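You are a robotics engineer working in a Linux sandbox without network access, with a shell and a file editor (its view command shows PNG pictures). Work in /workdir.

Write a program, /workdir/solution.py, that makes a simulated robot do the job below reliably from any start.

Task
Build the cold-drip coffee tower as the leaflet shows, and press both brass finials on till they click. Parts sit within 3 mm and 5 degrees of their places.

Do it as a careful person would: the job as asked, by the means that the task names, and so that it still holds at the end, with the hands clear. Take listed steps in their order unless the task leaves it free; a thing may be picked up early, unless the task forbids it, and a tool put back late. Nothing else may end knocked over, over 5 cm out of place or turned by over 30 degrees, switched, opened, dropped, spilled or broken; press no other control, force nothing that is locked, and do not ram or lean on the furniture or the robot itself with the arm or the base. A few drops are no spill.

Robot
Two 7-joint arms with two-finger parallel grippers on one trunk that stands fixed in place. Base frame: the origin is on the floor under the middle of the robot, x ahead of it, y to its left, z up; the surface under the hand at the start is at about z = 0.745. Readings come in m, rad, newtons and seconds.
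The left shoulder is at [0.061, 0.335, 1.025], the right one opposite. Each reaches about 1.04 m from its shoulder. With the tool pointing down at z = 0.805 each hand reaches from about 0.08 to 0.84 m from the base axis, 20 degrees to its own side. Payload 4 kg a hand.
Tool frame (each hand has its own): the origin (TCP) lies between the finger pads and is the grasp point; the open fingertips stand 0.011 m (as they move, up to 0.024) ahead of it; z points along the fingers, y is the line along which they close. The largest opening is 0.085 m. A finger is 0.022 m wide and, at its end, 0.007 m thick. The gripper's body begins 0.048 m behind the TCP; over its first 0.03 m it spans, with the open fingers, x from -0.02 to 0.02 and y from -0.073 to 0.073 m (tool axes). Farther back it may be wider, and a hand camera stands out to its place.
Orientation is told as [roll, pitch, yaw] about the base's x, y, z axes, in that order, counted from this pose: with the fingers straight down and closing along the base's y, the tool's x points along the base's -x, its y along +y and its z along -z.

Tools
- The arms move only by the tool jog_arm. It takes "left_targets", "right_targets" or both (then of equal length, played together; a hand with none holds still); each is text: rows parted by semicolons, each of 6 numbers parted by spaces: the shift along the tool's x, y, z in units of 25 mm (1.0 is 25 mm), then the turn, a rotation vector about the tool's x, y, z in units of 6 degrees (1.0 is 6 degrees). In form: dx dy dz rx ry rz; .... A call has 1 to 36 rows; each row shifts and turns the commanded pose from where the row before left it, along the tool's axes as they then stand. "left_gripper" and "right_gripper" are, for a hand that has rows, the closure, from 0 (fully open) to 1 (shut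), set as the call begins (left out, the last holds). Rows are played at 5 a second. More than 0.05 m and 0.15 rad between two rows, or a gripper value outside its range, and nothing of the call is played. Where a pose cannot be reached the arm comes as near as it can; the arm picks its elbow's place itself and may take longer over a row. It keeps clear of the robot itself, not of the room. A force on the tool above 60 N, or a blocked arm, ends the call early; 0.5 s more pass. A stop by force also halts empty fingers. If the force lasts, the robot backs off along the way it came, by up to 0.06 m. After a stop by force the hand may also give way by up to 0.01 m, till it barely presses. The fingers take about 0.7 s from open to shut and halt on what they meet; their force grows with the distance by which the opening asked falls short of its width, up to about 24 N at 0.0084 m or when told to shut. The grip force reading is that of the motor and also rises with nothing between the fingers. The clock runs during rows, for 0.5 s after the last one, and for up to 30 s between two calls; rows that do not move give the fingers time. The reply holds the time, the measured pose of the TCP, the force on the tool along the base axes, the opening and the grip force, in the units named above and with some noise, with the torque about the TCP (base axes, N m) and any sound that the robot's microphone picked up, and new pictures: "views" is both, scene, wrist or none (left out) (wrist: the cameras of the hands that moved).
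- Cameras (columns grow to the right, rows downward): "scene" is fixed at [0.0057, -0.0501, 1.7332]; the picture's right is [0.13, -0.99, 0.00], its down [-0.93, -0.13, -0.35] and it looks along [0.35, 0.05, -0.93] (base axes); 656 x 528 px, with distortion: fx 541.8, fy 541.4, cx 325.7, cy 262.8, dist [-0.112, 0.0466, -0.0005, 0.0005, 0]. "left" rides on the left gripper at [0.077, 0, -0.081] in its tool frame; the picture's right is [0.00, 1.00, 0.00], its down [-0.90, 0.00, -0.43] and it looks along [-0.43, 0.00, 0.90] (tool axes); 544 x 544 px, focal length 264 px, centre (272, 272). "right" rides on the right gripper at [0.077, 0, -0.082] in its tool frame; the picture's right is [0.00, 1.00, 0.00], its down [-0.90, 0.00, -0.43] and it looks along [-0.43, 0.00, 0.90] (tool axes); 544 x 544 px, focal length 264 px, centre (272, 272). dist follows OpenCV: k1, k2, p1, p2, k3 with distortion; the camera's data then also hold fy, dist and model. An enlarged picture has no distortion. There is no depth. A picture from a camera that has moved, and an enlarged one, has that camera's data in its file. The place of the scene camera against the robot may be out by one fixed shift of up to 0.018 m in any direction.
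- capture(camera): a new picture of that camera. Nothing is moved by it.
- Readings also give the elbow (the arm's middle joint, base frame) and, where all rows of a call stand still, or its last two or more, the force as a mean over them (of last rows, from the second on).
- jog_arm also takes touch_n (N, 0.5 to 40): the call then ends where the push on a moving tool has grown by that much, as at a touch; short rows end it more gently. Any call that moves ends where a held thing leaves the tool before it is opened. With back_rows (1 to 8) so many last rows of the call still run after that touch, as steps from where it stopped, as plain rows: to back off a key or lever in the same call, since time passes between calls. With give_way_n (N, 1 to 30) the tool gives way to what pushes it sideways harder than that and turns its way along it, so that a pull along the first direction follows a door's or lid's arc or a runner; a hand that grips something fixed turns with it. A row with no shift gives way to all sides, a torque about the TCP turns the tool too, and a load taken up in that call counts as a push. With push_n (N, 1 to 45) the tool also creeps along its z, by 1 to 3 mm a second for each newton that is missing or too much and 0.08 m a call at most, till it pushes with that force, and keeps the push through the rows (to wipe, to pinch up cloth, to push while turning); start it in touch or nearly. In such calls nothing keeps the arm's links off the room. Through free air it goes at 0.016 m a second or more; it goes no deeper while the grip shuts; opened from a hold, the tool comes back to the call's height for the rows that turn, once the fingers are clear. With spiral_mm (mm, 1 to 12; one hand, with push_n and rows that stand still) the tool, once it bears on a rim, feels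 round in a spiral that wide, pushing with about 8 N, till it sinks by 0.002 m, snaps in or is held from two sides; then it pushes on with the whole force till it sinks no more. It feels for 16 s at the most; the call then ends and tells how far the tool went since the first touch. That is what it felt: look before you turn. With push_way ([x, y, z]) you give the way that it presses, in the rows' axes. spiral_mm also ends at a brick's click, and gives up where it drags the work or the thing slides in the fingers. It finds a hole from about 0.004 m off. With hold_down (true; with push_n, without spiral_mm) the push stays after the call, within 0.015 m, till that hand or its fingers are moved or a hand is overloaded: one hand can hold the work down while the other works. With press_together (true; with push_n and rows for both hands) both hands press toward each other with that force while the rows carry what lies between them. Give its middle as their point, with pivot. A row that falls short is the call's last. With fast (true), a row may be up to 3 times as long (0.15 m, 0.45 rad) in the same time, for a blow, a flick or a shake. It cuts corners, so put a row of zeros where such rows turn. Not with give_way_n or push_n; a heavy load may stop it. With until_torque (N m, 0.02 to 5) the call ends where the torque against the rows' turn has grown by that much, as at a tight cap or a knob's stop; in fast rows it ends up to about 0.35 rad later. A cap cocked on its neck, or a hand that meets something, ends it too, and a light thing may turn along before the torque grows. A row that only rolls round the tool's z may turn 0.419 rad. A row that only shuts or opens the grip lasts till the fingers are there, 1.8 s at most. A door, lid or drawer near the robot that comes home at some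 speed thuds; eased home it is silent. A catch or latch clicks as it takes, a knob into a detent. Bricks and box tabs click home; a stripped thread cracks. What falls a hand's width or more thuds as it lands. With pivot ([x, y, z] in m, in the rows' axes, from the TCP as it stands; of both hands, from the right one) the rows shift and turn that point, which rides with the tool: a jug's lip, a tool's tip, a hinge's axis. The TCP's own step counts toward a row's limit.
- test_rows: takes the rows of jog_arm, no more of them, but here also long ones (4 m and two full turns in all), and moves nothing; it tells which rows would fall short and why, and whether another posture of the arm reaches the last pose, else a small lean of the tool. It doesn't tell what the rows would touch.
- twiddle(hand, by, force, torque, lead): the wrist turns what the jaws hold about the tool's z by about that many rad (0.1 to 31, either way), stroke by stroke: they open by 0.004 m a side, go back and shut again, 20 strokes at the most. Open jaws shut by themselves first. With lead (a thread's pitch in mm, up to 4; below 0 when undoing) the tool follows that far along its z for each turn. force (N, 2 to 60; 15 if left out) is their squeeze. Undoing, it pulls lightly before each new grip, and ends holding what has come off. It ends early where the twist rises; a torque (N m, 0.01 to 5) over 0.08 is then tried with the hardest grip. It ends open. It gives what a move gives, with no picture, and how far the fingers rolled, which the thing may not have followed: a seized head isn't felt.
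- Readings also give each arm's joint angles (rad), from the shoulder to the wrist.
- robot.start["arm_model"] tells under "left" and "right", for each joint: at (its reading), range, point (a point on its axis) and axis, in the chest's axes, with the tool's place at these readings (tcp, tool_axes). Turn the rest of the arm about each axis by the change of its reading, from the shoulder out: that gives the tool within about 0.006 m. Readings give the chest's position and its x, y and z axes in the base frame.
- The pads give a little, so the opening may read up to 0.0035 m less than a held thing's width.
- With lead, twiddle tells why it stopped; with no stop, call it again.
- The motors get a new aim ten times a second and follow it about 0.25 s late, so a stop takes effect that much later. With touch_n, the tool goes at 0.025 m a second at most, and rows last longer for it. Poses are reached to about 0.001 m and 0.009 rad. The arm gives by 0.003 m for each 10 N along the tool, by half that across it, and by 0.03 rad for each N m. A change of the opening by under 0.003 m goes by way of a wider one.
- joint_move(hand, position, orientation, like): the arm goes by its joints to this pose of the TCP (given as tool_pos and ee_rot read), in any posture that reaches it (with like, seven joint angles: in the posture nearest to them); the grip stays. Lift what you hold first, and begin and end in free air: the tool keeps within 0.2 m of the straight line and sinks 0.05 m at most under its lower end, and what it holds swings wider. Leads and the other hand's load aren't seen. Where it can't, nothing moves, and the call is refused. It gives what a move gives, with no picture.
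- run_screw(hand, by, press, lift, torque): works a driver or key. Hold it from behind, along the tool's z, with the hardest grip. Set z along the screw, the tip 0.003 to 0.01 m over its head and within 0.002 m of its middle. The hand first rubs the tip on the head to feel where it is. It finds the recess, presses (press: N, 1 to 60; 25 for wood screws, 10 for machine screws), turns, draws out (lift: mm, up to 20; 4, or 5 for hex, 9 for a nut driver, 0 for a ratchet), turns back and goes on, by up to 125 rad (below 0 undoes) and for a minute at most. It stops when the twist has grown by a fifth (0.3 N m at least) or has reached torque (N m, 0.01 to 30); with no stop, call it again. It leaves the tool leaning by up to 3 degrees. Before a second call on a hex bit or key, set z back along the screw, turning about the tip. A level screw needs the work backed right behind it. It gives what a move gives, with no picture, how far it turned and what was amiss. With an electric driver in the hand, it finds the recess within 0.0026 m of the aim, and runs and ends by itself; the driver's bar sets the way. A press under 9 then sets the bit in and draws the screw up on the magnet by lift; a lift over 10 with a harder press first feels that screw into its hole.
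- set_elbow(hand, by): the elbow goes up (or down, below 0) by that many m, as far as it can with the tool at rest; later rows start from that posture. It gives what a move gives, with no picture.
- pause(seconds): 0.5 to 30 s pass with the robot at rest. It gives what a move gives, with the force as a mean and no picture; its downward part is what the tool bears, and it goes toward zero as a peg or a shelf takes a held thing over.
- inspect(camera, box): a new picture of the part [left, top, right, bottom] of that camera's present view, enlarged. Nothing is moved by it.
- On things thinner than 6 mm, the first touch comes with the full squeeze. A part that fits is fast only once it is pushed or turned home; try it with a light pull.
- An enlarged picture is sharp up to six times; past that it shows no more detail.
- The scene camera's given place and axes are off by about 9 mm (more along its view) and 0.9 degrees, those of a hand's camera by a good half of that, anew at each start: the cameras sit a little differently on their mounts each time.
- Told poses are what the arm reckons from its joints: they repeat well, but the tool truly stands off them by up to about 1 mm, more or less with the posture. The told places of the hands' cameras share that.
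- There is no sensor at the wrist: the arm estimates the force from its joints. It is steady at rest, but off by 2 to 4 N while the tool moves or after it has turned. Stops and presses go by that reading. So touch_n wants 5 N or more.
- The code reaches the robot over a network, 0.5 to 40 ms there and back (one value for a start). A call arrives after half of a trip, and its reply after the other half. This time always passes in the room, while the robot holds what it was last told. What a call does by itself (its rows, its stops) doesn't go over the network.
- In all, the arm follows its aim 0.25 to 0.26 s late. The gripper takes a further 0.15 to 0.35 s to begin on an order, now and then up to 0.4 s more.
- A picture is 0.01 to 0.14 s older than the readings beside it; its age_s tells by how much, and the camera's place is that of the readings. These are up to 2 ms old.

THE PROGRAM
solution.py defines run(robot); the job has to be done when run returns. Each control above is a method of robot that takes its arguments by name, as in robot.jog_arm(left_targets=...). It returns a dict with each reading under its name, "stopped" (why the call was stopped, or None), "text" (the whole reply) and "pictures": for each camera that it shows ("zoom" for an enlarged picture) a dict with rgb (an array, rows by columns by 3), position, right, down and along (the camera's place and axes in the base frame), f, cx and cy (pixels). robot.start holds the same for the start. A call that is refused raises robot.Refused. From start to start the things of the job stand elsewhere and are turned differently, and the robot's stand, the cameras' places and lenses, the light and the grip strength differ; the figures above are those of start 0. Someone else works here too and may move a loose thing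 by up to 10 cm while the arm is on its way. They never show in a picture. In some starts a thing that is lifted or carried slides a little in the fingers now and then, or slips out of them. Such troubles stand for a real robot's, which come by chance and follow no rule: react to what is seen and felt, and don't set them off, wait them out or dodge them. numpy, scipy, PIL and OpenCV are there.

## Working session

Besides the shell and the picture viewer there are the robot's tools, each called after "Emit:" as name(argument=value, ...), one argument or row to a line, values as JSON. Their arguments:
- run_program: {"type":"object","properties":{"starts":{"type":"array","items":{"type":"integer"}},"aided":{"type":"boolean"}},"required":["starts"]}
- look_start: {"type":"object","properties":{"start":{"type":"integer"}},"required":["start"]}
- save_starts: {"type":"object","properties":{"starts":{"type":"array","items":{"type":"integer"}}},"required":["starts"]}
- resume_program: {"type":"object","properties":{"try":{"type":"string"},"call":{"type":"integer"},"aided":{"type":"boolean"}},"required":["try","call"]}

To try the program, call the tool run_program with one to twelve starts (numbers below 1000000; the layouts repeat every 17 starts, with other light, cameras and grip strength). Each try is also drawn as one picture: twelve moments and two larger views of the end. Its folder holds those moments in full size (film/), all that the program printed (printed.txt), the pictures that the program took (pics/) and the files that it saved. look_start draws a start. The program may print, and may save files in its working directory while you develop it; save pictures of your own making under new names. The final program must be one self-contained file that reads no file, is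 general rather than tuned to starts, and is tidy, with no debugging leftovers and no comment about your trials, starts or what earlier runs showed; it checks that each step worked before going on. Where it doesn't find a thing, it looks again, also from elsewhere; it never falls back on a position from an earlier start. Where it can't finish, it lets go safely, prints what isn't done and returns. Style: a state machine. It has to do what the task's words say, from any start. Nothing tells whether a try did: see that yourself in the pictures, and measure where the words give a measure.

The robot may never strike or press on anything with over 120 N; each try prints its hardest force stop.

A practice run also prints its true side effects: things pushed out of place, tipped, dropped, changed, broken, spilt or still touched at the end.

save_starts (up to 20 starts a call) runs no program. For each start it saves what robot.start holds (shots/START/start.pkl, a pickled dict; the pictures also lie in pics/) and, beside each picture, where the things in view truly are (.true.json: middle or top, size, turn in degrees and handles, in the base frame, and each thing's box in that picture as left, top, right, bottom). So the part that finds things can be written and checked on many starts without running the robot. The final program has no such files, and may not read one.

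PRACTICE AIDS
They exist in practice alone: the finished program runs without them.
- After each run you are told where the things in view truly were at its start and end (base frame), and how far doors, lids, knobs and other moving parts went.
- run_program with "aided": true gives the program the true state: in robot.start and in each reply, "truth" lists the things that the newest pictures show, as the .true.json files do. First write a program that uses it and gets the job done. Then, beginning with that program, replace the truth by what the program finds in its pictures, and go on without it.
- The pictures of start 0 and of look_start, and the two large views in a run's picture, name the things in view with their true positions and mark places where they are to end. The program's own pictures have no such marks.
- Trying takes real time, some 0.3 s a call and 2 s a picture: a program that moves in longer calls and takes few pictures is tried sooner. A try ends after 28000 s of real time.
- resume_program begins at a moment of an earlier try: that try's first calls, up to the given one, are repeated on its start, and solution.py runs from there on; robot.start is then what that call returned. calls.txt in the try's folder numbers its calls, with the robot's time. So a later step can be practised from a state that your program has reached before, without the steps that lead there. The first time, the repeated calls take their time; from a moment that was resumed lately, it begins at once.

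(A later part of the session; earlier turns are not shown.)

```bash
cd /workdir && cat src/a_geometry.py src/b_parts.py src/c_arm.py
```

```text
"""Builds the cold-drip coffee tower of the leaflet with two arms and their hand cameras.

Poses are 4 x 4 matrices in the base frame; lengths are metres, angles radians.
"""
import copy
import functools
import itertools
from dataclasses import dataclass

import cv2
import numpy as np
from scipy.spatial.transform import Rotation


# ---------------------------------------------------------------- geometry

UP = np.array([0.0, 0.0, 1.0])
TOOL_DOWN = np.diag([-1.0, 1.0, -1.0])
DEG = np.pi / 180


class Setback(Exception):
    """A step did not work out; the state machine decides what comes next."""


def unit(v):
    v = np.asarray(v, float)
    return v / np.maximum(np.linalg.norm(v, axis=-1, keepdims=True), 1e-12)


def turn(vector):
    return cv2.Rodrigues(np.asarray(vector, float))[0]


def turn_of(axes):
    return Rotation.from_matrix(axes).as_rotvec()


def frame(origin=(0, 0, 0), axes=None):
    pose = np.eye(4)
    pose[:3, 3] = origin
    if axes is not None:
        pose[:3, :3] = axes
    return pose


def inverse(pose):
    return frame(-pose[:3, :3].T @ pose[:3, 3], pose[:3, :3].T)


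def place(pose, points):
    return np.asarray(points, float) @ pose[:3, :3].T + pose[:3, 3]


def shifted(pose, by):
    return frame(pose[:3, 3] + by, pose[:3, :3])


def axes_along(axis):
    """Axes whose z is the given direction and whose y is level."""
    z = unit(axis)
    y = np.cross(UP, z)
    y = unit(y) if np.linalg.norm(y) > 1e-6 else np.array([0.0, 1.0, 0.0])
    return np.column_stack([np.cross(y, z), y, z])


def tool_axes(heading, lean, camera_above=True):
    """Tool axes with a level closing line; the fingers lean from the vertical toward the heading."""
    z = np.array([np.sin(lean) * np.cos(heading), np.sin(lean) * np.sin(heading), -np.cos(lean)])
    y = np.array([-np.sin(heading), np.cos(heading), 0.0]) * (-1 if camera_above else 1)
    return np.column_stack([np.cross(y, z), y, z])


def angle_between(a, b):
    return float(np.arccos(np.clip(unit(a) @ unit(b), -1, 1)))


def swung(axes, axis):
    """The axes, turned by the least that lays their z along the given direction."""
    about = np.cross(axes[:, 2], axis)
    about = unit(about) if np.linalg.norm(about) > 1e-9 else axes[:, 1]
    return turn(about * angle_between(axes[:, 2], axis)) @ axes


def gap(a, b):
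    """Distance and angle between two poses."""
    return (float(np.linalg.norm(a[:3, 3] - b[:3, 3])),
            float(np.linalg.norm(turn_of(a[:3, :3].T @ b[:3, :3]))))


def between(a, b, shares):
    """Poses at these shares of the straight way from a to b."""
    shares = np.asarray(shares, float)[:, None]
    poses = np.tile(np.eye(4), (len(shares), 1, 1))
    poses[:, :3, :3] = a[:3, :3] @ Rotation.from_rotvec(shares * turn_of(a[:3, :3].T @ b[:3, :3])).as_matrix()
    poses[:, :3, 3] = a[:3, 3] + shares * (b[:3, 3] - a[:3, 3])
    return poses


def subdivide(start, waypoints, step, swing):
    """The way through the waypoints in pieces no longer than step and swing."""
    pieces = []
    for goal in waypoints:
        distance, angle = gap(start, goal)
        count = max(1, int(np.ceil(max(distance / step, angle / swing))))
        pieces.append(between(start, goal, np.arange(1, count + 1) / count))
        start = goal
    return np.concatenate(pieces)


@dataclass
class Solid:
    """A box (three half sizes) or a cylinder along z (radius, half length) about its pose."""
    pose: np.ndarray
    half: tuple

    def moved(self, pose):
        return Solid(pose @ self.pose, self.half)

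    def distance(self, points):
        local = np.abs((points - self.pose[:3, 3]) @ self.pose[:3, :3])
        if len(self.half) == 2:
            local = np.stack([np.hypot(local[..., 0], local[..., 1]), local[..., 2]], -1)
        local -= self.half
        return np.linalg.norm(np.maximum(local, 0), axis=-1) + np.minimum(local.max(-1), 0)


def box(x, y, z):
    """The box that spans these three ranges."""
    spans = np.array([x, y, z], float)
    return Solid(frame(spans.mean(1)), tuple(np.abs(np.diff(spans)[:, 0]) / 2))


def drum(radius, low, high, x=0.0, y=0.0):
    return Solid(frame((x, y, (low + high) / 2)), (radius, (high - low) / 2))


def rod_between(a, b, radius):
    return Solid(frame((a + b) / 2, axes_along(b - a)), (radius, np.linalg.norm(b - a) / 2 + radius))


def cube(centre, half):
    return centre + half * np.array(list(itertools.product((-1, 1), repeat=3)))


def clearance(solids, centres, radii, enough=0.05):
    """The least gap, up to enough, between the solids and each row of spheres in centres (rows, spheres, 3)."""
    middle = centres.mean(1)
    extent = (np.linalg.norm(centres - middle[:, None], axis=-1) + radii).max(1)
    least = np.full(len(centres), float(enough))
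    for solid in solids:
        near = np.flatnonzero(solid.distance(middle) - extent < least)
        if len(near):
            least[near] = np.minimum(least[near], (solid.distance(centres[near]) - radii).min(1))
    return least


def carried(poses, spheres):
    """Centres of the spheres (rows of x, y, z, radius) as they ride on each of the poses."""
    return np.einsum('nij,pj->npi', poses[:, :3, :3], spheres[:, :3]) + poses[:, None, :3, 3]


# ---------------------------------------------------------------- parts

@dataclass
class Lathe:
    """A turned body; its profile runs as (radius, height) in mm from the underside round to the top."""
    profile: list
    colour: str
    at: tuple = (0.0, 0.0)

    def __post_init__(self):
        self.profile = np.array(self.profile, float) / 1000

    def drums(self, pick):
        """Stacked cylinders round (pick = max) or within (pick = min) the body."""
        return [drum(pick(r0, r1), z0, z1, *self.at)
                for (r0, z0), (r1, z1) in zip(self.profile, self.profile[1:]) if z1 > z0]


@dataclass
class Slab:
    """A box, by its three ranges in mm."""
    spans: list
    colour: str

    def __post_init__(self):
        self.spans = np.array(self.spans, float) / 1000


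class Kind:
    """The shape of a part: its origin lies in the middle of its underside, z points up."""

    def __init__(self, name, bodies, holes=()):
        self.name, self.holes = name, holes
        self.lathes = [b for b in bodies if isinstance(b, Lathe)]
        self.slabs = [b for b in bodies if isinstance(b, Slab)]
        boxes = [box(*slab.spans) for slab in self.slabs]
        self.solids = boxes + [d for lathe in self.lathes for d in lathe.drums(max)]
        self.opaque = boxes + [d for lathe in self.lathes if lathe.colour != 'glass' and lathe.profile[0, 0] == 0
                               for d in lathe.drums(min)]
        self.round = not self.slabs
        self.skin = self.surface_points()
        self.height = self.skin[:, 2].max()
        self.radius = np.hypot(*self.skin[:, :2].T).max()
        self.middle = UP * self.height / 2
        self.extent = np.linalg.norm(self.skin - self.middle, axis=1).max()

    def surface_points(self):
        points = []
        for slab in self.slabs:
            points += itertools.product(*[np.linspace(a, b, 2 + int((b - a) / 0.016)) for a, b in slab.spans])
        for lathe in self.lathes:
            for (r0, z0), (r1, z1) in zip(lathe.profile, lathe.profile[1:]):
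                for share in np.linspace(0, 1, 2 + int((z1 - z0) / 0.02)) if z1 > z0 else ():
                    r, z = r0 + share * (r1 - r0), z0 + share * (z1 - z0)
                    points += [(lathe.at[0] + r * np.cos(a), lathe.at[1] + r * np.sin(a), z)
                               for a in np.linspace(0, 2 * np.pi, 16 if r > 0.015 else 8, endpoint=False)]
        return np.unique(np.round(points, 5), axis=0)


def pin(low, high, at=(0.0, 0.0)):
    return Lathe([(0, low), (4.8, low), (4.8, high - 1.3), (3.5, high), (0, high)], 'brass', at)


def pillar(name, length, colour):
    return Kind(name, [Lathe([(0, 0), (11.9, 0), (11.9, length), (0, length)], colour), pin(length, length + 26)])


def tube(inner, outer, low, high, colour, at=(0.0, 0.0)):
    return Lathe([(inner, low), (outer, low), (outer, high), (inner, high), (inner, low)], colour, at)


PIN_SPAN = 0.075
FOOT = Kind('slate foot', [Slab([(-60, 60), (-105, 105), (0, 20)], 'black'), tube(31.2, 35.3, 20, 25, 'brass'),
                           pin(20, 36, (0, PIN_SPAN)), pin(20, 36, (0, -PIN_SPAN))])
BOARD = Kind('parts board', [
    Slab([(-150, 150), (-350, 350), (0, 12)], 'beige'),
    Slab([(-112, -88), (-315, -265), (105, 110)], 'beige'),
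    Slab([(-112, -88), (-315, -309), (12, 105)], 'beige'), Slab([(-112, -88), (-271, -265), (12, 105)], 'beige'),
    tube(15.4, 21, 12, 39, 'beige', (0.0, 0.29)), tube(15.4, 21, 12, 39, 'beige', (0.10, -0.30)),
    *[Slab([(-118, -82), (y - 4, y + 4), (12, 24)], 'beige') for y in (-170, -80, 80, 170)],
    *[Lathe([(0, 12), (4, 12), (4, 25), (0, 25)], 'beige', at)
      for at in [(0.02, -0.16), (0.02, -0.22), (0.105, -0.16), (0.105, -0.22), (0.105, 0.16), (0.105, 0.22)]]])
LEAFLET = Kind('leaflet', [Slab([(-148.5, 160), (-210, 210), (0, 2)], 'grey'), Slab([(-133, -66), (-196, -85), (0, 3)], 'black'),
                           Lathe([(0, 2), (15, 2), (15, 4), (0, 4)], 'teal', (-0.099, -0.14))])
LEAFLET_SLOPE = 63 * DEG
CARAFE = Kind('carafe', [
    Lathe([(0, 0), (28.8, 0), (30.3, 2), (30.3, 68.8), (28.1, 76), (20.7, 86.1), (24.55, 101)], 'glass'),
    tube(30.6, 30.7, 39.5, 59.2, 'teal')])
DARK_PILLAR = pillar('long dark pillar', 125, 'walnut')
PALE_PILLAR = pillar('short pale pillar', 100, 'maple')
SHELF = Kind('tower shelf', [Slab([(-28, 28), (-97, 97), (0, 10)], 'walnut')],
             holes=[(0, y, z, r) for z in (0, 0.010) for y, r in ((0, 0.0154), (PIN_SPAN, 0.0057), (-PIN_SPAN, 0.0057))])
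BREWER = Kind('short brew cylinder', [
    Lathe([(0, 0), (2.5, 0), (3.8, 1.5), (3.8, 12)], 'glass'),
    Lathe([(0, 12), (13, 12), (14.5, 13.5), (14.5, 24), (26, 24), (26, 32), (0, 32)], 'black'),
    tube(23, 26.1, 32, 74, 'glass')])
SPREADER = Kind('drip spreader', [
    Lathe([(0, 0), (22, 0), (22, 6), (26, 6), (26, 9), (7, 9), (7, 22), (4.2, 26), (0, 26)], 'grey')])
FINIAL = Kind('brass finial', [Lathe([(0, 0), (11, 0), (11, 20), (6, 25), (0, 25)], 'brass')],
              holes=[(0, 0, 0, 0.0067), (0, 0, 0, 0.0052)])
TANK = Kind('tall water tank', [
    Lathe([(0, 0), (2.5, 0), (3.8, 1.5), (3.8, 12)], 'brass'),
    Lathe([(0, 12), (13, 12), (14.5, 13.5), (14.5, 24), (30, 24), (30, 32), (0, 32)], 'black'),
    tube(27.1, 30.1, 32, 119, 'glass')])
LID = Kind('tank lid', [Lathe([(0, 0), (26, 0), (26, 7), (30, 7), (30, 19), (0, 19)], 'teal')],
           holes=[(0, 0, 0, 0.004), (0, 0, 0.019, 0.0055)])
VALVE = Kind('drip valve rod', [
    Lathe([(0, 0), (2.85, 0), (2.85, 96)], 'brass'),
    Lathe([(0, 96), (8.85, 96), (8.85, 111.8), (7, 114), (0, 114)], 'black')])

# The tilts, in degrees, at which each part can rest on a level surface.
RESTS = {CARAFE: (0, 90, 180), DARK_PILLAR: (0, 90), PALE_PILLAR: (0, 90), SHELF: (0,), BREWER: (0, 47, 90, 180),
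         SPREADER: (0, 141, 180), FINIAL: (0, 90, 180), TANK: (0, 90, 180), LID: (0, 90, 180), VALVE: (86.5,)}
STEADY_RESTS = {CARAFE: (0, 90), DARK_PILLAR: (0, 90), PALE_PILLAR: (0, 90), SHELF: (0,), BREWER: (90, 180),
                SPREADER: (0,), FINIAL: (0, 90), TANK: (90, 180), LID: (0, 90), VALVE: (86.5,)}
# Where the board's pegs, supports and stand hold parts, in the board's frame.
STOCK = ([(DARK_PILLAR, (0.105, y, 0.012)) for y in (0.16, 0.22)] + [(PALE_PILLAR, (0.105, y, 0.012)) for y in (-0.16, -0.22)] +
         [(SHELF, (-0.1, y, 0.024)) for y in (0.125, -0.125)] + [(VALVE, (-0.1, -0.29, 0.014))])


@dataclass(eq=False)
class Step:
    """A step of the leaflet: the part, its place across and over the foot, and how deep it goes in there (mm)."""
    kind: Kind
    across: float
    height: float
    depth: float


STEPS = [Step(CARAFE, 0, 20, 5), Step(DARK_PILLAR, 75, 20, 16), Step(DARK_PILLAR, -75, 20, 16), Step(SHELF, 0, 145, 26),
         Step(BREWER, 0, 131, 24), Step(SPREADER, 0, 198, 6), Step(PALE_PILLAR, 75, 155, 16), Step(PALE_PILLAR, -75, 155, 16),
         Step(SHELF, 0, 255, 26), Step(FINIAL, 75, 265, 16), Step(FINIAL, -75, 265, 16), Step(TANK, 0, 241, 24),
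         Step(LID, 0, 353, 7), Step(VALVE, 0, 276, 96)]


@dataclass(eq=False)
class Thing:
    """A part and where it is believed to be."""
    kind: Kind
    pose: np.ndarray
    built: bool = False

    def solids(self):
        return [solid.moved(self.pose) for solid in self.kind.solids]

    def opaque(self):
        return [solid.moved(self.pose) for solid in self.kind.opaque]

    def middle(self):
        return place(self.pose, self.kind.middle)


# ---------------------------------------------------------------- arms

WIDEST = 0.085
HOME_JOINTS = np.array([0.0, -0.15, 0.0, 1.75, 0.0, 1.10, 0.0])
ROW_SHIFT, ROW_TURN, MOST_ROWS = 0.025, 6 * DEG, 36


def fingertip(opening):
    """How far the fingertips stand ahead of the TCP; the fingers swing on a parallelogram."""
    return np.sqrt(0.057 ** 2 - (opening / 2 - 0.005) ** 2) - 0.0325


def hand_spheres(opening, margin=0.0):
    """The hand's outline in the tool frame; all but the fingers' ends are grown by the margin."""
    half, tip = opening / 2, fingertip(opening)
    ends, body = [], []
    for side in (-1, 1):
        for x, y, back in itertools.product((-0.011, 0, 0.011), (0, 0.012), np.linspace(0, 0.036, 6)):
            ends.append((x, side * (half + y), tip - back, 0.0))
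        knuckle = np.array([side * (half + 0.018), tip - 0.05])
        crank = np.array([side * (0.055 + 0.11 * opening), -0.075 - 0.24 * opening])
        for share in np.linspace(0, 1, 4):
            body.append((0, *(knuckle + share * (crank - knuckle)), 0.014))
            y, z = (1 - share) * np.array([side * (half + 0.009), tip - 0.046]) + share * np.array([side * 0.013, -0.088])
            body += [(x, y, z, 0.008) for x in (-0.012, 0.012)]
        body += [(0, side * 0.022, z, 0.023) for z in (-0.072, -0.094)]
        body.append((0.06, side * 0.028, -0.165, 0.025))
    body += [(0, 0, -0.07, 0.022), (0.082, 0, -0.107, 0.025), (0.055, 0, -0.125, 0.013), (0.06, 0, -0.165, 0.025),
             (-0.044, 0, -0.098, 0.022), (-0.044, 0, -0.118, 0.022)]
    body += [(0.028 * np.cos(a), 0.028 * np.sin(a), -0.117, 0.013) for a in np.arange(8) * np.pi / 4]
    body += [(0, 0, z, 0.043) for z in np.linspace(-0.14, -0.27, 6)]
    return np.vstack([ends, np.array(body) + [0, 0, 0, margin]])


def hand_boxes(opening):
    """Boxes in the tool frame that cover what the hand's own camera sees of the hand."""
    half, tip = opening / 2, fingertip(opening)
    boxes = [box((-0.02, 0.02), (-0.044, 0.044), (-0.085, -0.048))]
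    for side in (-1, 1):
        boxes += [box((-0.011, 0.011), (side * half, side * (half + 0.014)), (tip - 0.04, tip)),
                  box((-0.02, 0.02), (side * min(half, 0.013), side * (half + 0.035)), (-0.085, tip - 0.05)),
                  box((-0.02, 0.02), (side * half, side * (half + 0.028)), (tip - 0.06, tip - 0.037))]
    return boxes


def finger_pads(opening):
    """What the hand's camera sees clearly of each pad: its pale flank and the far edge of its inner face."""
    half, tip = 500 * opening, 1000 * fingertip(opening)
    faces = [((10.99, 11), (1.6, 6.75), (-39, -4.9)), ((-11, -10.99), (0.14, 0.15), (-39, -7))]
    return Kind('finger pads', [Slab([x, np.sort(side * (half + np.array(y))), tip + np.array(z)], 'grey')
                                for x, y, z in faces for side in (-1, 1)])


class Chain:
    """The kinematics of one arm, for many postures at once."""
    LINK_RADII = np.array([0.06, 0.06, 0.06, 0.078, 0.055, 0.052, 0.052, 0.068])
    END_MARGINS = np.array([0.3, 0.15, 0.3, 0.05, 0.3, 0.05, 0.15])

    def __init__(self, model, chest):
        self.rest = np.array(model['at'])
        self.low, self.high = np.array(model['range']).T
        self.points = place(chest, model['point'])
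        self.axes = unit(model['axis']) @ chest[:3, :3].T
        self.tool = chest @ frame(model['tcp'], turn(turn_of(np.array(model['tool_axes']).T)))
        self.cross = np.array([np.cross(np.eye(3), axis) for axis in self.axes])

    def forward(self, joints):
        """Tool poses, and a point on and the direction of each joint's axis."""
        count = len(joints)
        moved = np.tile(np.eye(4), (count, 1, 1))
        points, axes = np.empty((count, 7, 3)), np.empty((count, 7, 3))
        for i, angle in enumerate((joints - self.rest).T[:, :, None, None]):
            points[:, i] = moved[:, :3, :3] @ self.points[i] + moved[:, :3, 3]
            axes[:, i] = moved[:, :3, :3] @ self.axes[i]
            spin = np.eye(3) + np.sin(angle) * self.cross[i] + (1 - np.cos(angle)) * (self.cross[i] @ self.cross[i])
            moved[:, :3, :3] = moved[:, :3, :3] @ spin
            moved[:, :3, 3] = points[:, i] - moved[:, :3, :3] @ self.points[i]
        return moved @ self.tool, points, axes

    def follow(self, joints, ways):
        """Postures along the ways (steps, rows, 4, 4) with the least joint motion, as the arm picks them.

        Also gives each posture's reserve: how far it stays from the joints' ends, from singular postures
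        and from full stretch.
        """
        postures, reserves = [], []
        for goal in ways:
            for _ in range(3):
                tool, points, axes = self.forward(joints)
                error = np.hstack([goal[:, :3, 3] - tool[:, :3, 3],
                                   np.cross(tool[:, :3, :3], goal[:, :3, :3], axis=1).sum(2) / 2])
                rates = np.concatenate([np.cross(axes, tool[:, None, :3, 3] - points), axes], 2)
                step = rates @ np.linalg.solve(rates.transpose(0, 2, 1) @ rates + 1e-5 * np.eye(6), error[..., None])
                joints = joints + np.clip(step[..., 0], -0.3, 0.3)
            to_ends = np.minimum(joints - self.low, self.high - joints) - self.END_MARGINS
            sines, cosines = np.sin(joints.T), np.cos(joints.T)
            to_locks = np.hypot([sines[5], sines[1], sines[1]], [cosines[4], cosines[2], sines[5]]) - 0.2
            reserve = np.min([to_ends.min(1), to_locks.min(0), joints[:, 3] - 0.3], 0)
            postures.append(joints)
            reserves.append(np.where(np.linalg.norm(error, axis=1) < 0.004, reserve, -1.0))
        return np.array(postures), np.array(reserves)

    def links(self, joints):
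        """Centres of the spheres that cover upper arm, elbow, forearm and wrist."""
        points = self.forward(joints)[1]
        shoulder, elbow, wrist = points[:, 1], points[:, 3], points[:, 5]
        return np.stack([shoulder + s * (elbow - shoulder) for s in (0.4, 0.6, 0.8, 1)] +
                        [elbow + s * (wrist - elbow) for s in (0.25, 0.5, 0.75, 1)], 1)


class Arm:
    """One arm with its gripper: keeps the commanded pose and turns ways into rows."""

    def __init__(self, robot, name):
        self.robot, self.name = robot, name
        start = robot.start
        self.chain = Chain(start['arm_model'][name], frame(start['chest position'], np.array(start['chest axes']).T))
        self.home = self.chain.forward(HOME_JOINTS[None])[0][0]
        self.shoulder = self.chain.points[1]
        self.side, self.clicks = np.sign(self.shoulder[1]), 0
        self.read(start)
        self.aim = self.pose

    def read(self, reply):
        def reading(key):
            return np.array(reply[f'{self.name}_{key}'], float)
        self.pose = frame(reading('tool_pos'), Rotation.from_euler('xyz', reading('ee_rot')).as_matrix() @ TOOL_DOWN)
        self.joints, self.force, self.opening = reading('joint angles'), reading('ft_force'), float(reading('opening'))
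        self.stopped, self.text = reply['stopped'], reply['text']
        self.clicks += any('heard' in line and ('snap' in line or 'click' in line) for line in self.text.split('\n'))

    def rows(self, poses):
        rows, last = [], self.aim
        for pose in poses:
            step = inverse(last) @ pose
            rows.append(' '.join(f'{v:.5f}' for v in (*step[:3, 3] / ROW_SHIFT, *turn_of(step[:3, :3]) / ROW_TURN)))
            last = pose
        return {f'{self.name}_targets': '; '.join(rows)}

    def play(self, poses, **options):
        """Plays the poses as rows; False if the robot ended a call early."""
        for first in range(0, len(poses), MOST_ROWS):
            part = poses[first:first + MOST_ROWS]
            self.read(self.robot.jog_arm(**self.rows(part), **options))
            distance, angle = gap(part[-1], self.pose)
            self.aim = self.pose if self.stopped or distance > 0.0015 or angle > 0.012 else part[-1]
            if self.stopped:
                return False
        return True

    def move(self, waypoints, step=0.035, swing=0.12, rest=2, **options):
        poses = list(subdivide(self.aim, waypoints, step, swing))
        return self.play(poses + poses[-1:] * rest, **options)

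    def grip(self, opening, rest=4):
        closure = float(np.clip(1 - opening / WIDEST, 0, 1))
        return self.play([self.aim] * rest, **{f'{self.name}_gripper': closure})

    def reaches(self, waypoints):
        """Whether the robot itself finds the way playable."""
        try:
            reply = self.robot.test_rows(**self.rows(subdivide(self.aim, waypoints, 1.0, 1.0)))
        except self.robot.Refused:
            return False
        return 'fall short' not in reply['text']

    def swing(self, joints):
        """Goes by the joints to this posture."""
        pose = self.chain.forward(joints[None])[0][0]
        orientation = Rotation.from_matrix(pose[:3, :3] @ TOOL_DOWN).as_euler('xyz')
        self.read(self.robot.joint_move(hand=self.name, position=pose[:3, 3].tolist(),
                                        orientation=orientation.tolist(), like=joints.tolist()))
        self.aim = pose if gap(pose, self.pose)[0] < 0.0015 else self.pose

    def solids(self, joints=None):
        """This arm as an obstacle for the other one, as it stands or in the given posture."""
        (tool,), (points,), _ = self.chain.forward((self.joints if joints is None else joints)[None])
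        camera, tip = place(tool, [(0.05, 0, -0.13), (0, 0, -0.05)])
        return [rod_between(points[1], points[3], 0.045), rod_between(points[3], points[5], 0.07),
                rod_between(points[5], tip, 0.075), rod_between(camera, tip, 0.06)]
```

```bash
cd /workdir && cat src/f_world.py src/g_search.py
```

```text
# ---------------------------------------------------------------- the work place and ways through it

TRUNK = [box((-0.25, 0.19), (-0.47, 0.47), (0.5, 0.77)), drum(0.11, 0.7, 1.75, -0.09, 0.0),
         box((-0.25, 0.06), (-0.2, 0.2), (1.55, 1.9))]
ROOM = [box((-0.21, 0.62), (-0.67, 0.67), (-0.1, 0.0)), box((-1, 1), (-1.0, -0.64), (-1, 2)),
        box((0.58, 1.0), (-1, 1), (-1, 2))]
LINK_MARGIN, BODY_MARGIN, LOAD_MARGIN, WAY_MARGIN = 0.025, 0.005, 0.008, 0.012


class World:
    """What is known of the table: the board, the foot, and all things (these two and the leaflet among them)."""

    def __init__(self, board, foot, leaflet):
        self.board, self.foot, self.leaflet = self.things = [board, foot, leaflet]

    def solids(self, without=()):
        room = [solid.moved(self.board.pose) for solid in ROOM]
        return room + [solid for thing in self.things if thing not in without for solid in thing.solids()]

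    def opaque(self, without=()):
        return [solid for thing in self.things if thing not in without for solid in thing.opaque()]

    def parts(self, built):
        return [thing for thing in self.things[3:] if thing.built == built]

    def ceiling(self):
        """The height that no loose part reaches, wherever it may be."""
        return self.board.pose[2, 3] + 0.165


class Pilot:
    """Finds and drives clear ways for one arm, with or without a part in its hand."""

    def __init__(self, arm, other):
        self.arm, self.other, self.world = arm, other, None
        self.load, self.hold = None, None
        self.trail = []

    def obstacles(self, without=()):
        return self.world.solids((self.load, *without)) + self.other.solids() + TRUNK

    def spheres(self):
        spheres = hand_spheres(self.arm.opening, BODY_MARGIN)
        if self.load is None:
            return spheres
        skin = place(self.hold, self.load.kind.skin)
        return np.vstack([spheres, np.column_stack([skin, np.full(len(skin), LOAD_MARGIN)])])

    def slack(self, joints, ways, solids):
        """How freely the arm passes each pose of the ways (steps, rows): 1 is ample, under 0 is too tight."""
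        chain = self.arm.chain
        postures, reserves = chain.follow(joints, ways)
        room = clearance(solids, chain.links(postures.reshape(-1, 7)), chain.LINK_RADII, 0.15).reshape(reserves.shape)
        column = drum(0.06, 0.7, self.arm.shoulder[2] + 0.05, *self.arm.shoulder[:2])
        own = np.min([column.distance(ways[..., :3, 3] - back * ways[..., :3, 2]) for back in (0, 0.1, 0.2, 0.31)], 0)
        return np.min([reserves / 0.45, (room - LINK_MARGIN) / 0.1, (own - 0.1) / 0.1, np.ones_like(own)], 0)

    def slack_from_home(self, stations, solids):
        """For rows of poses that are passed in turn: the least slack when the arm comes from home."""
        stations = np.asarray(stations)
        if not len(stations):
            return np.zeros(0)
        lead = np.stack([between(self.arm.home, pose, np.arange(1, 11) / 10) for pose in stations[:, 0]], 1)
        joints = self.arm.chain.follow(np.tile(HOME_JOINTS, (len(stations), 1)), lead)[0][-1]
        return self.slack(joints, stations.transpose(1, 0, 2, 3), solids).min(0)

    def route_slack(self, routes, solids):
        """The least slack on each route from here on; a tight spot at the very start does not count."""
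        ways = [subdivide(self.arm.aim, [self.arm.aim, *route], 0.035, 0.14) for route in routes]
        steps = np.arange(max(map(len, ways)))
        ways = np.stack([way[np.minimum(steps, len(way) - 1)] for way in ways], 1)
        slack = self.slack(np.tile(self.arm.joints, (len(routes), 1)), ways, solids)
        allowance = np.maximum(0, 0.1 - slack[0]) * (steps < 8)[:, None]
        return (slack + allowance).min(0)

    def routes(self, goal):
        start, home = self.arm.aim, self.arm.home
        top = max(start[2, 3], goal[2, 3])

        def raised(pose, height):
            return shifted(pose, UP * max(0.0, height - pose[2, 3]))

        def backed(pose, height):
            return raised(shifted(pose, -0.07 * pose[:3, 2]), height)
        routes = [[goal]]
        for height, (leave, enter) in itertools.product(top + np.array([0, 0.06, 0.14, 0.25]),
                                                        itertools.product((raised, backed), repeat=2)):
            first, last = leave(start, height), enter(goal, height)
            routes += [[first, last, goal], [first, raised(home, height), last, goal]]
            if leave is enter:
                routes.append([first, frame((first[:3, 3] + last[:3, 3]) / 2, home[:3, :3]), last, goal])
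        if goal is home and len(self.trail) < 20:
            routes.append(self.trail[::-1] + [home])
        return routes

    def find_route(self, goal, then=()):
        """The best clear route to the goal after which the poses in then are still in reach, or None."""
        solids, spheres, start = self.obstacles(), self.spheres(), self.arm.aim

        def room(poses):
            return clearance(solids, carried(poses, spheres), spheres[:, 3], 0.04)

        def skimming(poses):
            """An empty hand keeps over the loose parts where it can, as one of them may have been moved."""
            lowest = (carried(poses, spheres)[..., 2] - spheres[:, 3]).min(1)
            under = np.maximum(self.world.ceiling() - lowest[1:], 0) * (self.load is None)
            return under @ np.linalg.norm(np.diff(poses[:, :2, 3], axis=0), axis=1)
        least = min(WAY_MARGIN, room(np.array([start, goal])).min() - 0.002)
        ways = sorted(((subdivide(start, route, 0.02, 0.1), route) for route in self.routes(goal)),
                      key=lambda pair: len(pair[0]))
        options = []
        for first in range(0, len(ways), 6):
            gaps = [(room(way), way, route) for way, route in ways[first:first + 6]]
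            clear = [(len(way) + 150 * (0.04 - g).sum() + 5000 * skimming(way), route) for g, way, route in gaps if g.min() >= least]
            slacks = self.route_slack([[*route, *then] for _, route in clear], solids) if clear else []
            options += [(cost + 60 * (1 - slack), route) for (cost, route), slack in zip(clear, slacks) if slack > 0]
            if options and min(cost for cost, _ in options) < len(ways[min(first + 6, len(ways) - 1)][0]) + 30:
                break
        options.sort(key=lambda option: option[0])
        return next((route for _, route in options[:5] if self.arm.reaches([*route, *then])), None)

    def drive(self, route, then=()):
        """Follows the route in short stretches; False as soon as the real posture makes the rest too tight."""
        way, solids = list(subdivide(self.arm.aim, route, 0.035, 0.12)), self.obstacles()
        self.trail += [self.arm.aim, *route[:-1]]
        while way:
            slack = self.route_slack([[*way, *then]], solids)[0]
            if slack < -0.1:
                return False
            count = 30 if slack > 0.8 else 6
            stretch, way = way[:count], way[count:]
            if not self.arm.play(stretch + ([] if way else stretch[-1:] * 2)):
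                raise Setback(f'the {self.arm.name} arm was stopped on its way: {self.arm.stopped}')
        return True

    def travel(self, goal, then=(), by_home=True):
        """Goes to the goal, if need be by way of the home posture; False if there is no way."""
        for _ in range(3):
            route = self.find_route(goal, then)
            if route is not None and self.drive(route, then):
                return True
            if route is None:
                if not by_home or self.at_home():
                    break
                self.go_home()
        return False

    def at_home(self):
        return np.abs(self.arm.joints - HOME_JOINTS).max() < 0.15

    def go_home(self):
        if not self.at_home() and not self.travel(self.arm.home, by_home=False):
            self.escape()
        if not self.at_home():
            self.unwind()
        self.trail = []

    def unwind(self):
        """Goes by the joints to the home posture; a way that the robot finds too sweeping is taken in pieces."""
        arm = self.arm
        try:
            arm.swing(HOME_JOINTS)
        except arm.robot.Refused:
            if self.unwinding(arm.joints, self.obstacles(), self.spheres())[0] < 0.02:
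                raise
            for joints in np.linspace(arm.joints, HOME_JOINTS, 7)[1:]:
                arm.swing(joints)

    def unwinding(self, joints, solids, spheres):
        """Of the way by the joints from this posture home: the least room for hand and arm, and the tool's sweep."""
        chain, shares = self.arm.chain, np.linspace(0, 1, 16)
        postures = joints + shares[:, None] * (HOME_JOINTS - joints)
        tools = chain.forward(postures)[0]
        room = min(clearance(solids, carried(tools, spheres), spheres[:, 3], 0.12).min(),
                   clearance(solids, chain.links(postures), chain.LINK_RADII, 0.12).min() + 0.04)
        return room, np.linalg.norm((tools - between(tools[0], tools[-1], shares))[:, :3, 3], axis=1).max()

    def escape(self):
        """Where no route leads home: gets into free air, from where the arm can go on by its joints."""
        solids, spheres, start, home = self.obstacles(), self.spheres(), self.arm.aim, self.arm.home
        routes = []
        for back, height, share, twist in itertools.product((0, 0.06, 0.14), (1.05, 1.2), (0, 0.5, 1), (0, 0.5)):
            aside = shifted(start, -back * start[:3, 2])
            high = shifted(aside, UP * max(0.04, height - aside[2, 3]))
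            end = frame(high[:3, 3] + share * (home[:3, 3] - high[:3, 3]), between(start, home, [twist])[0, :3, :3])
            routes.append([aside, between(aside, high, [0.6])[0], end])
        worth = []
        for route, slack in zip(routes, self.route_slack(routes, solids)):
            way = subdivide(start, route, 0.02, 0.12)
            room = clearance(solids, carried(way, spheres), spheres[:, 3], 0.03)[2:].min()
            onward, sweep = self.unwinding(self.arm.chain.follow(self.arm.joints[None], way[:, None])[0][-1, 0], solids, spheres)
            worth.append(min(room / 0.02, 0.3 + 2 * slack, onward / 0.07, 1) + 0.1 * slack + onward - 0.5 * sweep)
        best = np.argmax(worth)
        self.arm.move(routes[best], **({} if worth[best] > 0.7 else {'step': 0.01, 'touch_n': 12}))


# ---------------------------------------------------------------- searching the table

TABLE_HEIGHT = 0.745
TILE, CELL = 0.042, 0.006


def grid(x, y, step):
    """Points that fill the two ranges, at no height yet."""
    return np.array([(a, b, 0.0) for a in np.arange(x[0], x[1] + 1e-6, step) for b in np.arange(y[0], y[1] + 1e-6, step)])


def peaks(kind, finds, count, apart):
    """Things at the best of the finds (score, middle, axes) that lie apart from each other."""
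    things = []
    for _, middle, axes in sorted(finds, key=lambda find: -find[0]):
        if len(things) < count and all(np.linalg.norm(middle - thing.middle()) > apart or
                                       angle_between(axes[:, 2], thing.pose[:3, 2]) > 0.6 for thing in things):
            things.append(Thing(kind, posed(kind, middle, axes)))
    return things


def find_fixture(kind, turns, middles, views, clues):
    """The best match of a large thing that stands on a known level and turns about the vertical alone."""
    scores = np.vstack([scan(kind, turns, part, clues) for part in np.array_split(middles, len(middles) // 400 + 1)])
    things = peaks(kind, zip(scores.max(1), middles, turns[scores.argmax(1)]), 5, 0.025)
    for thing in things:
        refit(thing, views, (), (0.02, 0.02, 0.002), (0.002, 0.002, 0.15), (0.008, 0.005, 0.003, 0.002))
    verdicts = [judge(thing, views, (), 0.003) for thing in things]
    return max(zip(things, verdicts), key=lambda pair: pair[1].edges + 0.3 * pair[1].colours)


def find_fixtures(views):
    """A world that holds the foot, the board under it and the leaflet."""
    clues = [Clues(view, 0.01) for view in views]
    yaws = np.array([turn(UP * angle * DEG) for angle in range(-32, 33, 4)])
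    middles = grid((0.3, 0.85), (-0.35, 0.35), 0.008) + UP * (TABLE_HEIGHT + 0.012) + FOOT.middle
    foot, on_foot = find_fixture(FOOT, yaws, middles, views, clues)
    board = Thing(BOARD, foot.pose @ frame((-0.06, 0, -0.012)))
    refit(board, views, foot.opaque(), (0.02, 0.02, 0.001), (0.001, 0.001, 0.05), (0.008, 0.005, 0.003, 0.002))
    middles = grid((0.1, 0.5), (-0.55, 0.55), 0.01) + (*foot.pose[:2, 3], TABLE_HEIGHT + 0.1485 * np.sin(LEAFLET_SLOPE))
    leaflet, on_leaflet = find_fixture(LEAFLET, yaws @ turn((0, -LEAFLET_SLOPE, 0)), middles, views, clues)
    if min(on_foot.merit, on_leaflet.merit) < 0:
        raise Setback('the foot and the leaflet are not both in sight')
    return World(board, foot, leaflet)


def calibrate(lens, views, world):
    """Finds from views of the foot how the camera is turned about the fingers; gives the foot's pose as they show it."""
    level = frame((*world.foot.pose[:2, 3], TABLE_HEIGHT + 0.012), turn(UP * turn_of(world.foot.pose[:3, :3])))
    fingers = frame(place(inverse(views[0].told @ lens.seat) @ views[0].tool, (0.011, 0, 0)))

    def seat(values):
        return lens.seat @ fingers @ frame(axes=turn(values[6:])) @ inverse(fingers)
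    values, support = fit(FOOT, views, lambda values, view: inverse(view.told @ seat(values)) @ level @ nudge(values),
                          [0.01, 0.01, 0.0005, 1e-4, 1e-4, 0.03] + [0.008] * 3, (0.012, 0.008, 0.005, 0.003, 0.002, 0.001))
    lens.seat = seat(values)
    points = place(world.board.pose, grid((-0.14, 0.14), (-0.34, 0.34), 0.01) + UP * 0.012)
    shown = [(view, np.rint(pixels[view.shows(pixels)]).astype(int)) for view in views for pixels in [view.project(points)]]
    lens.tint = np.median(np.vstack([view.image[pixels[:, 1], pixels[:, 0]] for view, pixels in shown]), 0)
    return level @ nudge(values), support


def anchor(view, things, blockers=(), reaches=(0.004, 0.003, 0.002, 0.001, 0.0006), spread=(0.0012,) * 3 + (0.005,) * 3):
    """Takes up the arm's small error at this posture, so that the things stand in the view where they are known to."""
    camera = view.pose
    about = frame(camera[:3, 3])

    def drift(values):
        return about @ nudge(values) @ inverse(about)
    values, support = fit(things, [view], lambda values, _: inverse(drift(values) @ camera), spread, reaches, blockers)
    view.drift = drift(values) @ view.drift
    return support


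def ground(world, points):
    """The height of the next level under each point: the table, the board, the foot or a shelf."""
    heights = np.full(len(points), world.board.pose[2, 3])
    for thing in world.things:
        if thing.kind in (BOARD, FOOT, SHELF) and thing.pose[2, 2] > 0.99:
            spans, local = thing.kind.slabs[0].spans, place(inverse(thing.pose), points)
            over = (np.abs(local[:, :2]) < spans[:2, 1]).all(1) & (local[:, 2] > spans[2, 1] - 0.002)
            heights[over] = np.maximum(heights[over], thing.pose[2, 3] + spans[2, 1])
    return heights


def all_tiles(world):
    """Places just over the table and over the shelves that cover all where a part may have come to lie."""
    tiles = [place(world.board.pose, grid((-0.18, 0.46), (-0.63, 0.63), TILE) + UP * 0.032)]
    tiles += [place(thing.pose, grid((0, 0), (-2 * TILE, 2 * TILE), TILE) + UP * 0.02) for thing in world.things if thing.kind is SHELF]
    return np.vstack(tiles)


def candidates(world, kind, tiles, clues, count, askew=False):
    """The likeliest poses at which a part of this kind rests in one of the tiles; if askew, also propped up on one side."""
    cells, finds = grid(*[((CELL - TILE) / 2, (TILE - CELL) / 2)] * 2, CELL), []
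    for tilt in {rest + lean for rest in RESTS[kind] for lean in ((-18, 0, 18) if askew else (0,)) if 0 <= rest + lean <= 180}:
        turns, height = rest_turns(kind, tilt)
        for tile in tiles:
            middles = tile + cells
            middles[:, 2] = ground(world, middles) + height
            views = best_views(middles.mean(0), list(clues), 4)
            unrest = sorted(clues[view].restless(middles.mean(0), kind.extent + TILE / 2) for view in views)
            if unrest and unrest[len(unrest) // 2] > 4 * kind.extent:
                scores = scan(kind, turns, middles, [clues[view] for view in views])
                cell, which = np.unravel_index(scores.argmax(), scores.shape)
                finds.append((scores.max(), middles[cell], turns[which]))
    return peaks(kind, finds, count, 0.02)


def overlap(thing, solids):
    """How deep the thing would stand in the solids."""
    kind = thing.kind
    points = place(thing.pose, np.vstack([kind.middle + share * (kind.skin - kind.middle) for share in (1, 0.6, 0.2)]))
    return -clearance(solids, points[None], np.zeros(len(points)))[0]


def settle(world, thing, views, instead=None):
    """Fits a loose thing to the views; gives its merit there, less a charge for reaching into other things."""
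    views, blockers = best_views(thing.middle(), views, 5), world.opaque([thing, instead])
    refit(thing, views, blockers, 0.005, 0.12, (0.004, 0.002, 0.001, 0.0007))
    depth = overlap(thing, world.solids([thing, instead]))
    return judge(thing, views, blockers, 0.0008).merit - 25 * max(depth - 0.002, 0)


def polish(world, thing, views):
    """The same; a thing that seems to reach into another is also tried leaning on it."""
    solids = world.solids([thing])
    tries = [(settle(world, thing, views), thing)]
    if overlap(thing, solids) > 0.002:
        for heading in np.arange(8) * np.pi / 4:
            lean = min(0.3, 0.009 / thing.kind.extent)
            axes = turn(lean * np.array([np.cos(heading), np.sin(heading), 0])) @ thing.pose[:3, :3]
            leaning = Thing(thing.kind, posed(thing.kind, thing.middle() + UP * 0.006, axes))
            if overlap(leaning, solids) < 0.004:
                tries.append((settle(world, leaning, views, thing), leaning))
    merit, best = max(tries, key=lambda pair: pair[0])
    thing.pose = best.pose
    return merit


def search(world, kinds, views, askew):
    """Looks everywhere for one thing of each of the kinds; gives the set that the views bear out best."""
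    clues, offers = {view: Clues(view, 0.004, world.things) for view in views}, {}
    for kind in dict.fromkeys(kinds):
        things = candidates(world, kind, all_tiles(world), clues, 4 + 4 * kinds.count(kind) + 6 * askew, askew)
        offers[kind] = [(merit, thing) for thing in things for merit in [settle(world, thing, views)] if merit > 0 and
                        not any(other.kind is kind and np.linalg.norm(other.middle() - thing.middle()) < 0.009 for other in world.things)]
    choices = [(0.0, [])]
    for kind in kinds:
        choices += [(total + 0.1 + merit, things + [thing]) for total, things in choices for merit, thing in offers[kind]
                    if all(max(overlap(thing, other.solids()), overlap(other, thing.solids())) < 0.005 for other in things)]
        choices = sorted(choices, key=lambda choice: -choice[0])[:12]
    return choices[0][1]


def aligned(kind, pose, like):
    """The same pose of a part, told by those of its equivalent axes that are nearest to like."""
    axes = pose[:3, :3]
    if kind.round:
        return frame(pose[:3, 3], swung(like[:3, :3], axes[:, 2]))
    halves = [np.diag(signs) for signs in ((1, 1, 1), (-1, -1, 1), (1, -1, -1), (-1, 1, -1))]
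    return posed(kind, place(pose, kind.middle), max((axes @ half for half in halves), key=lambda a: np.trace(a.T @ like[:3, :3])))


def offset(kind, pose, other):
    """How far a part's middle lies from where it would be at the other pose, and by what angle it is turned."""
    pose = aligned(kind, pose, other)
    return place(pose, kind.middle) - place(other, kind.middle), gap(pose, other)[1]


def stock_level(world, thing):
    """The height at which the board's pegs, supports or stand hold the thing, or None if they do not hold it."""
    for kind, at in STOCK:
        home = place(world.board.pose, at)
        if kind is thing.kind and np.linalg.norm(thing.pose[:3, 3] - home) < 0.008 and thing.pose[2, 2] > 0.99:
            return home[2]
    return None


def at_rest(world, thing, views):
    """The nearest pose at which the thing rests on a level, as the views would see it; None if it can only lean there."""
    kind, axis, middle, level = thing.kind, thing.pose[:3, 2], thing.middle(), stock_level(world, thing)
    tilt = DEG * min(RESTS[kind], key=lambda rest: abs(rest * DEG - angle_between(axis, UP))) if level is None else 0.0
    pose = posed(kind, middle, swung(thing.pose[:3, :3], np.sin(tilt) * unit(axis * (1, 1, 0)) + np.cos(tilt) * UP))
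    lift = ground(world, middle[None])[0] - place(pose, kind.skin)[:, 2].min() if level is None else level - pose[2, 3]
    sight = sum((unit(view.pose[:3, 3] - middle) for view in views), 0.2 * UP)
    pose = shifted(pose, lift * sight / sight[2])
    return pose if level is not None or overlap(Thing(kind, pose), world.solids([thing])) < 0.003 else None


def pinpoint(world, thing, views):
    """Fits a thing to the views, at rest on a level unless it clearly lies otherwise; gives the verdict on it."""
    blockers, resting, tries = world.opaque([thing]), at_rest(world, thing, views), []
    starts = [] if resting is None else [(resting, 0.0002, (0.001, 0.001, 0.1), 0.07)]
    if resting is None or np.any(np.array(gap(resting, thing.pose)) > (0.002, 2 * DEG)):
        starts.append((thing.pose, 0.002, 0.05, 0.0))
    for pose, rise, swing, favour in starts:
        trial = Thing(thing.kind, pose)
        refit(trial, views, blockers, (0.004, 0.004, rise), swing, (0.003, 0.002, 0.001, 0.0006))
        verdict = judge(trial, views, blockers, 0.0008)
        tries.append((verdict.merit + favour, verdict, trial.pose))
    _, verdict, thing.pose = max(tries, key=lambda entry: entry[0])
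    return verdict


def socket_shows(world, finial, views):
    """Whether a standing finial turns its socket up: flat brass is evenly lit, the cone and the socket are not."""
    inner, outer = (np.vstack([ring(finial.middle()[:2], radius, finial.middle()[2] + 0.012, 0.001)[0] for radius in radii])
                    for radii in ((0.002, 0.0045), (0.0082, 0.009)))
    unevenness = np.full(2, 1e-3)
    for view in views:
        if view.shows(view.project(outer)).all() and not blocked(world.opaque([finial]), outer, view.pose[:3, 3]).any():
            unevenness += [view.image[(*np.rint(view.project(points)).astype(int).T[::-1], 0)].std() for points in (inner, outer)]
    return unevenness[0] > 0.8 * unevenness[1] if unevenness.sum() > 0.01 else finial.pose[2, 2] < 0


def trace_finial(finial, view):
    """Turns a finial so that its outline covers the patch of brass colour at its place, if one of its rests does."""
    middle, brass = finial.middle(), (likeness(view.image - view.lens.tint, 'brass') > 0.5).astype(np.uint8)
    contours = cv2.findContours(cv2.morphologyEx(brass, cv2.MORPH_CLOSE, np.ones((7, 7))), cv2.RETR_EXTERNAL, cv2.CHAIN_APPROX_SIMPLE)[0]
    patches = [cv2.convexHull(contour.astype(np.float32)) for contour in contours if cv2.contourArea(contour) > 50]
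    patch = max(patches, key=lambda hull: cv2.pointPolygonTest(hull, view.project(middle).tolist(), True), default=None)
    rates = (view.project(middle + 1e-3 * np.eye(3)[:2]) - view.project(middle)).T / 1e-3

    def centroid(hull):
        moments = cv2.moments(hull)
        return np.array([moments['m10'], moments['m01']]) / moments['m00']
    best = 0.8
    for tilt, heading in [(0, 0), *((90, heading) for heading in range(0, 360, 5))] if patches else ():
        pose = posed(FINIAL, middle, turn(UP * heading * DEG) @ turn((0, tilt * DEG, 0)))
        hull = cv2.convexHull(view.project(place(pose, FINIAL.skin)).astype(np.float32))
        shift = centroid(patch) - centroid(hull)
        shared = cv2.intersectConvexConvex(patch, hull + shift.astype(np.float32))[0]
        match = shared / (cv2.contourArea(patch) + cv2.contourArea(hull) - shared)
        if match > best:
            best, finial.pose = match, shifted(pose, (*np.linalg.solve(rates, shift), 0))


def identify(world, thing, views):
    """Tries every way in which the thing may rest at its place, and keeps the best; gives its merit."""
    kind = thing.kind
    if stock_level(world, thing) is not None and pinpoint(world, thing, views).merit > 0.15:
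        return pinpoint(world, thing, views).merit
    clues = {view: Clues(view, 0.003, [other for other in world.things if other is not thing]) for view in views}
    tiles = grid((-TILE / 2, TILE / 2), (-TILE / 2, TILE / 2), TILE) + thing.middle() + UP * 0.01

    def contest(rivals):
        entries = [(merit - 0.01, rival) for rival in rivals for merit in [settle(world, rival, views, thing)] if merit > 0]
        best = max([(settle(world, thing, views), thing), *entries], key=lambda entry: entry[0])[1]
        thing.pose = aligned(kind, best.pose, thing.pose)
    contest(candidates(world, kind, tiles, clues, 6))
    if kind is FINIAL:
        trace_finial(thing, views[0])
        settle(world, thing, views)
        if abs(thing.pose[2, 2]) > 0.95:
            thing.pose = posed(kind, thing.middle(), turn((np.pi * socket_shows(world, thing, views), 0, 0)))
    return polish(world, thing, views)


def stays(world, thing, views):
    """Whether a loose thing is still where it was; one that the views hardly show is taken to be."""
    before = thing.pose
    verdict = pinpoint(world, thing, best_views(thing.middle(), views, 4))
    if verdict.exposure < 0.45 or verdict.merit < 0:
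        thing.pose = before
    return verdict.exposure < 0.45 or verdict.merit > -0.06


def misfit(world, thing, views, trusted):
    """How far a part is from its place in the tower, as a share of what is allowed, and the pose at which it shows.

    The share is infinite if the part is not there; a trusted one counts as there unless the views speak against it.
    """
    views, blockers, tries = best_views(thing.middle(), views, 4), world.opaque([thing]), []
    views = [view for view in views if judge(thing, [view], blockers).exposure > 0.3]
    if not views:
        return (0.0 if trusted else np.inf), thing.pose
    for raised in (0, 0.005, 0.012):
        trial = Thing(thing.kind, shifted(thing.pose, UP * raised))
        refit(trial, views, blockers, (0.002, 0.002, 0.002), 0.04, (0.002, 0.0012, 0.0008, 0.0005))
        tries.append((judge(trial, views, blockers).merit + (0 if raised else 0.04), trial))
    merit, trial = max(tries, key=lambda pair: pair[0])
    shift, angle = offset(thing.kind, trial.pose, thing.pose)
    share = max(np.linalg.norm(shift[:2]) / 0.004, shift[2] / 0.003, angle / max(4 * DEG, 0.002 / thing.kind.extent))
    return (share if merit > (-0.08 if trusted else 0.08) else np.inf), trial.pose
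```

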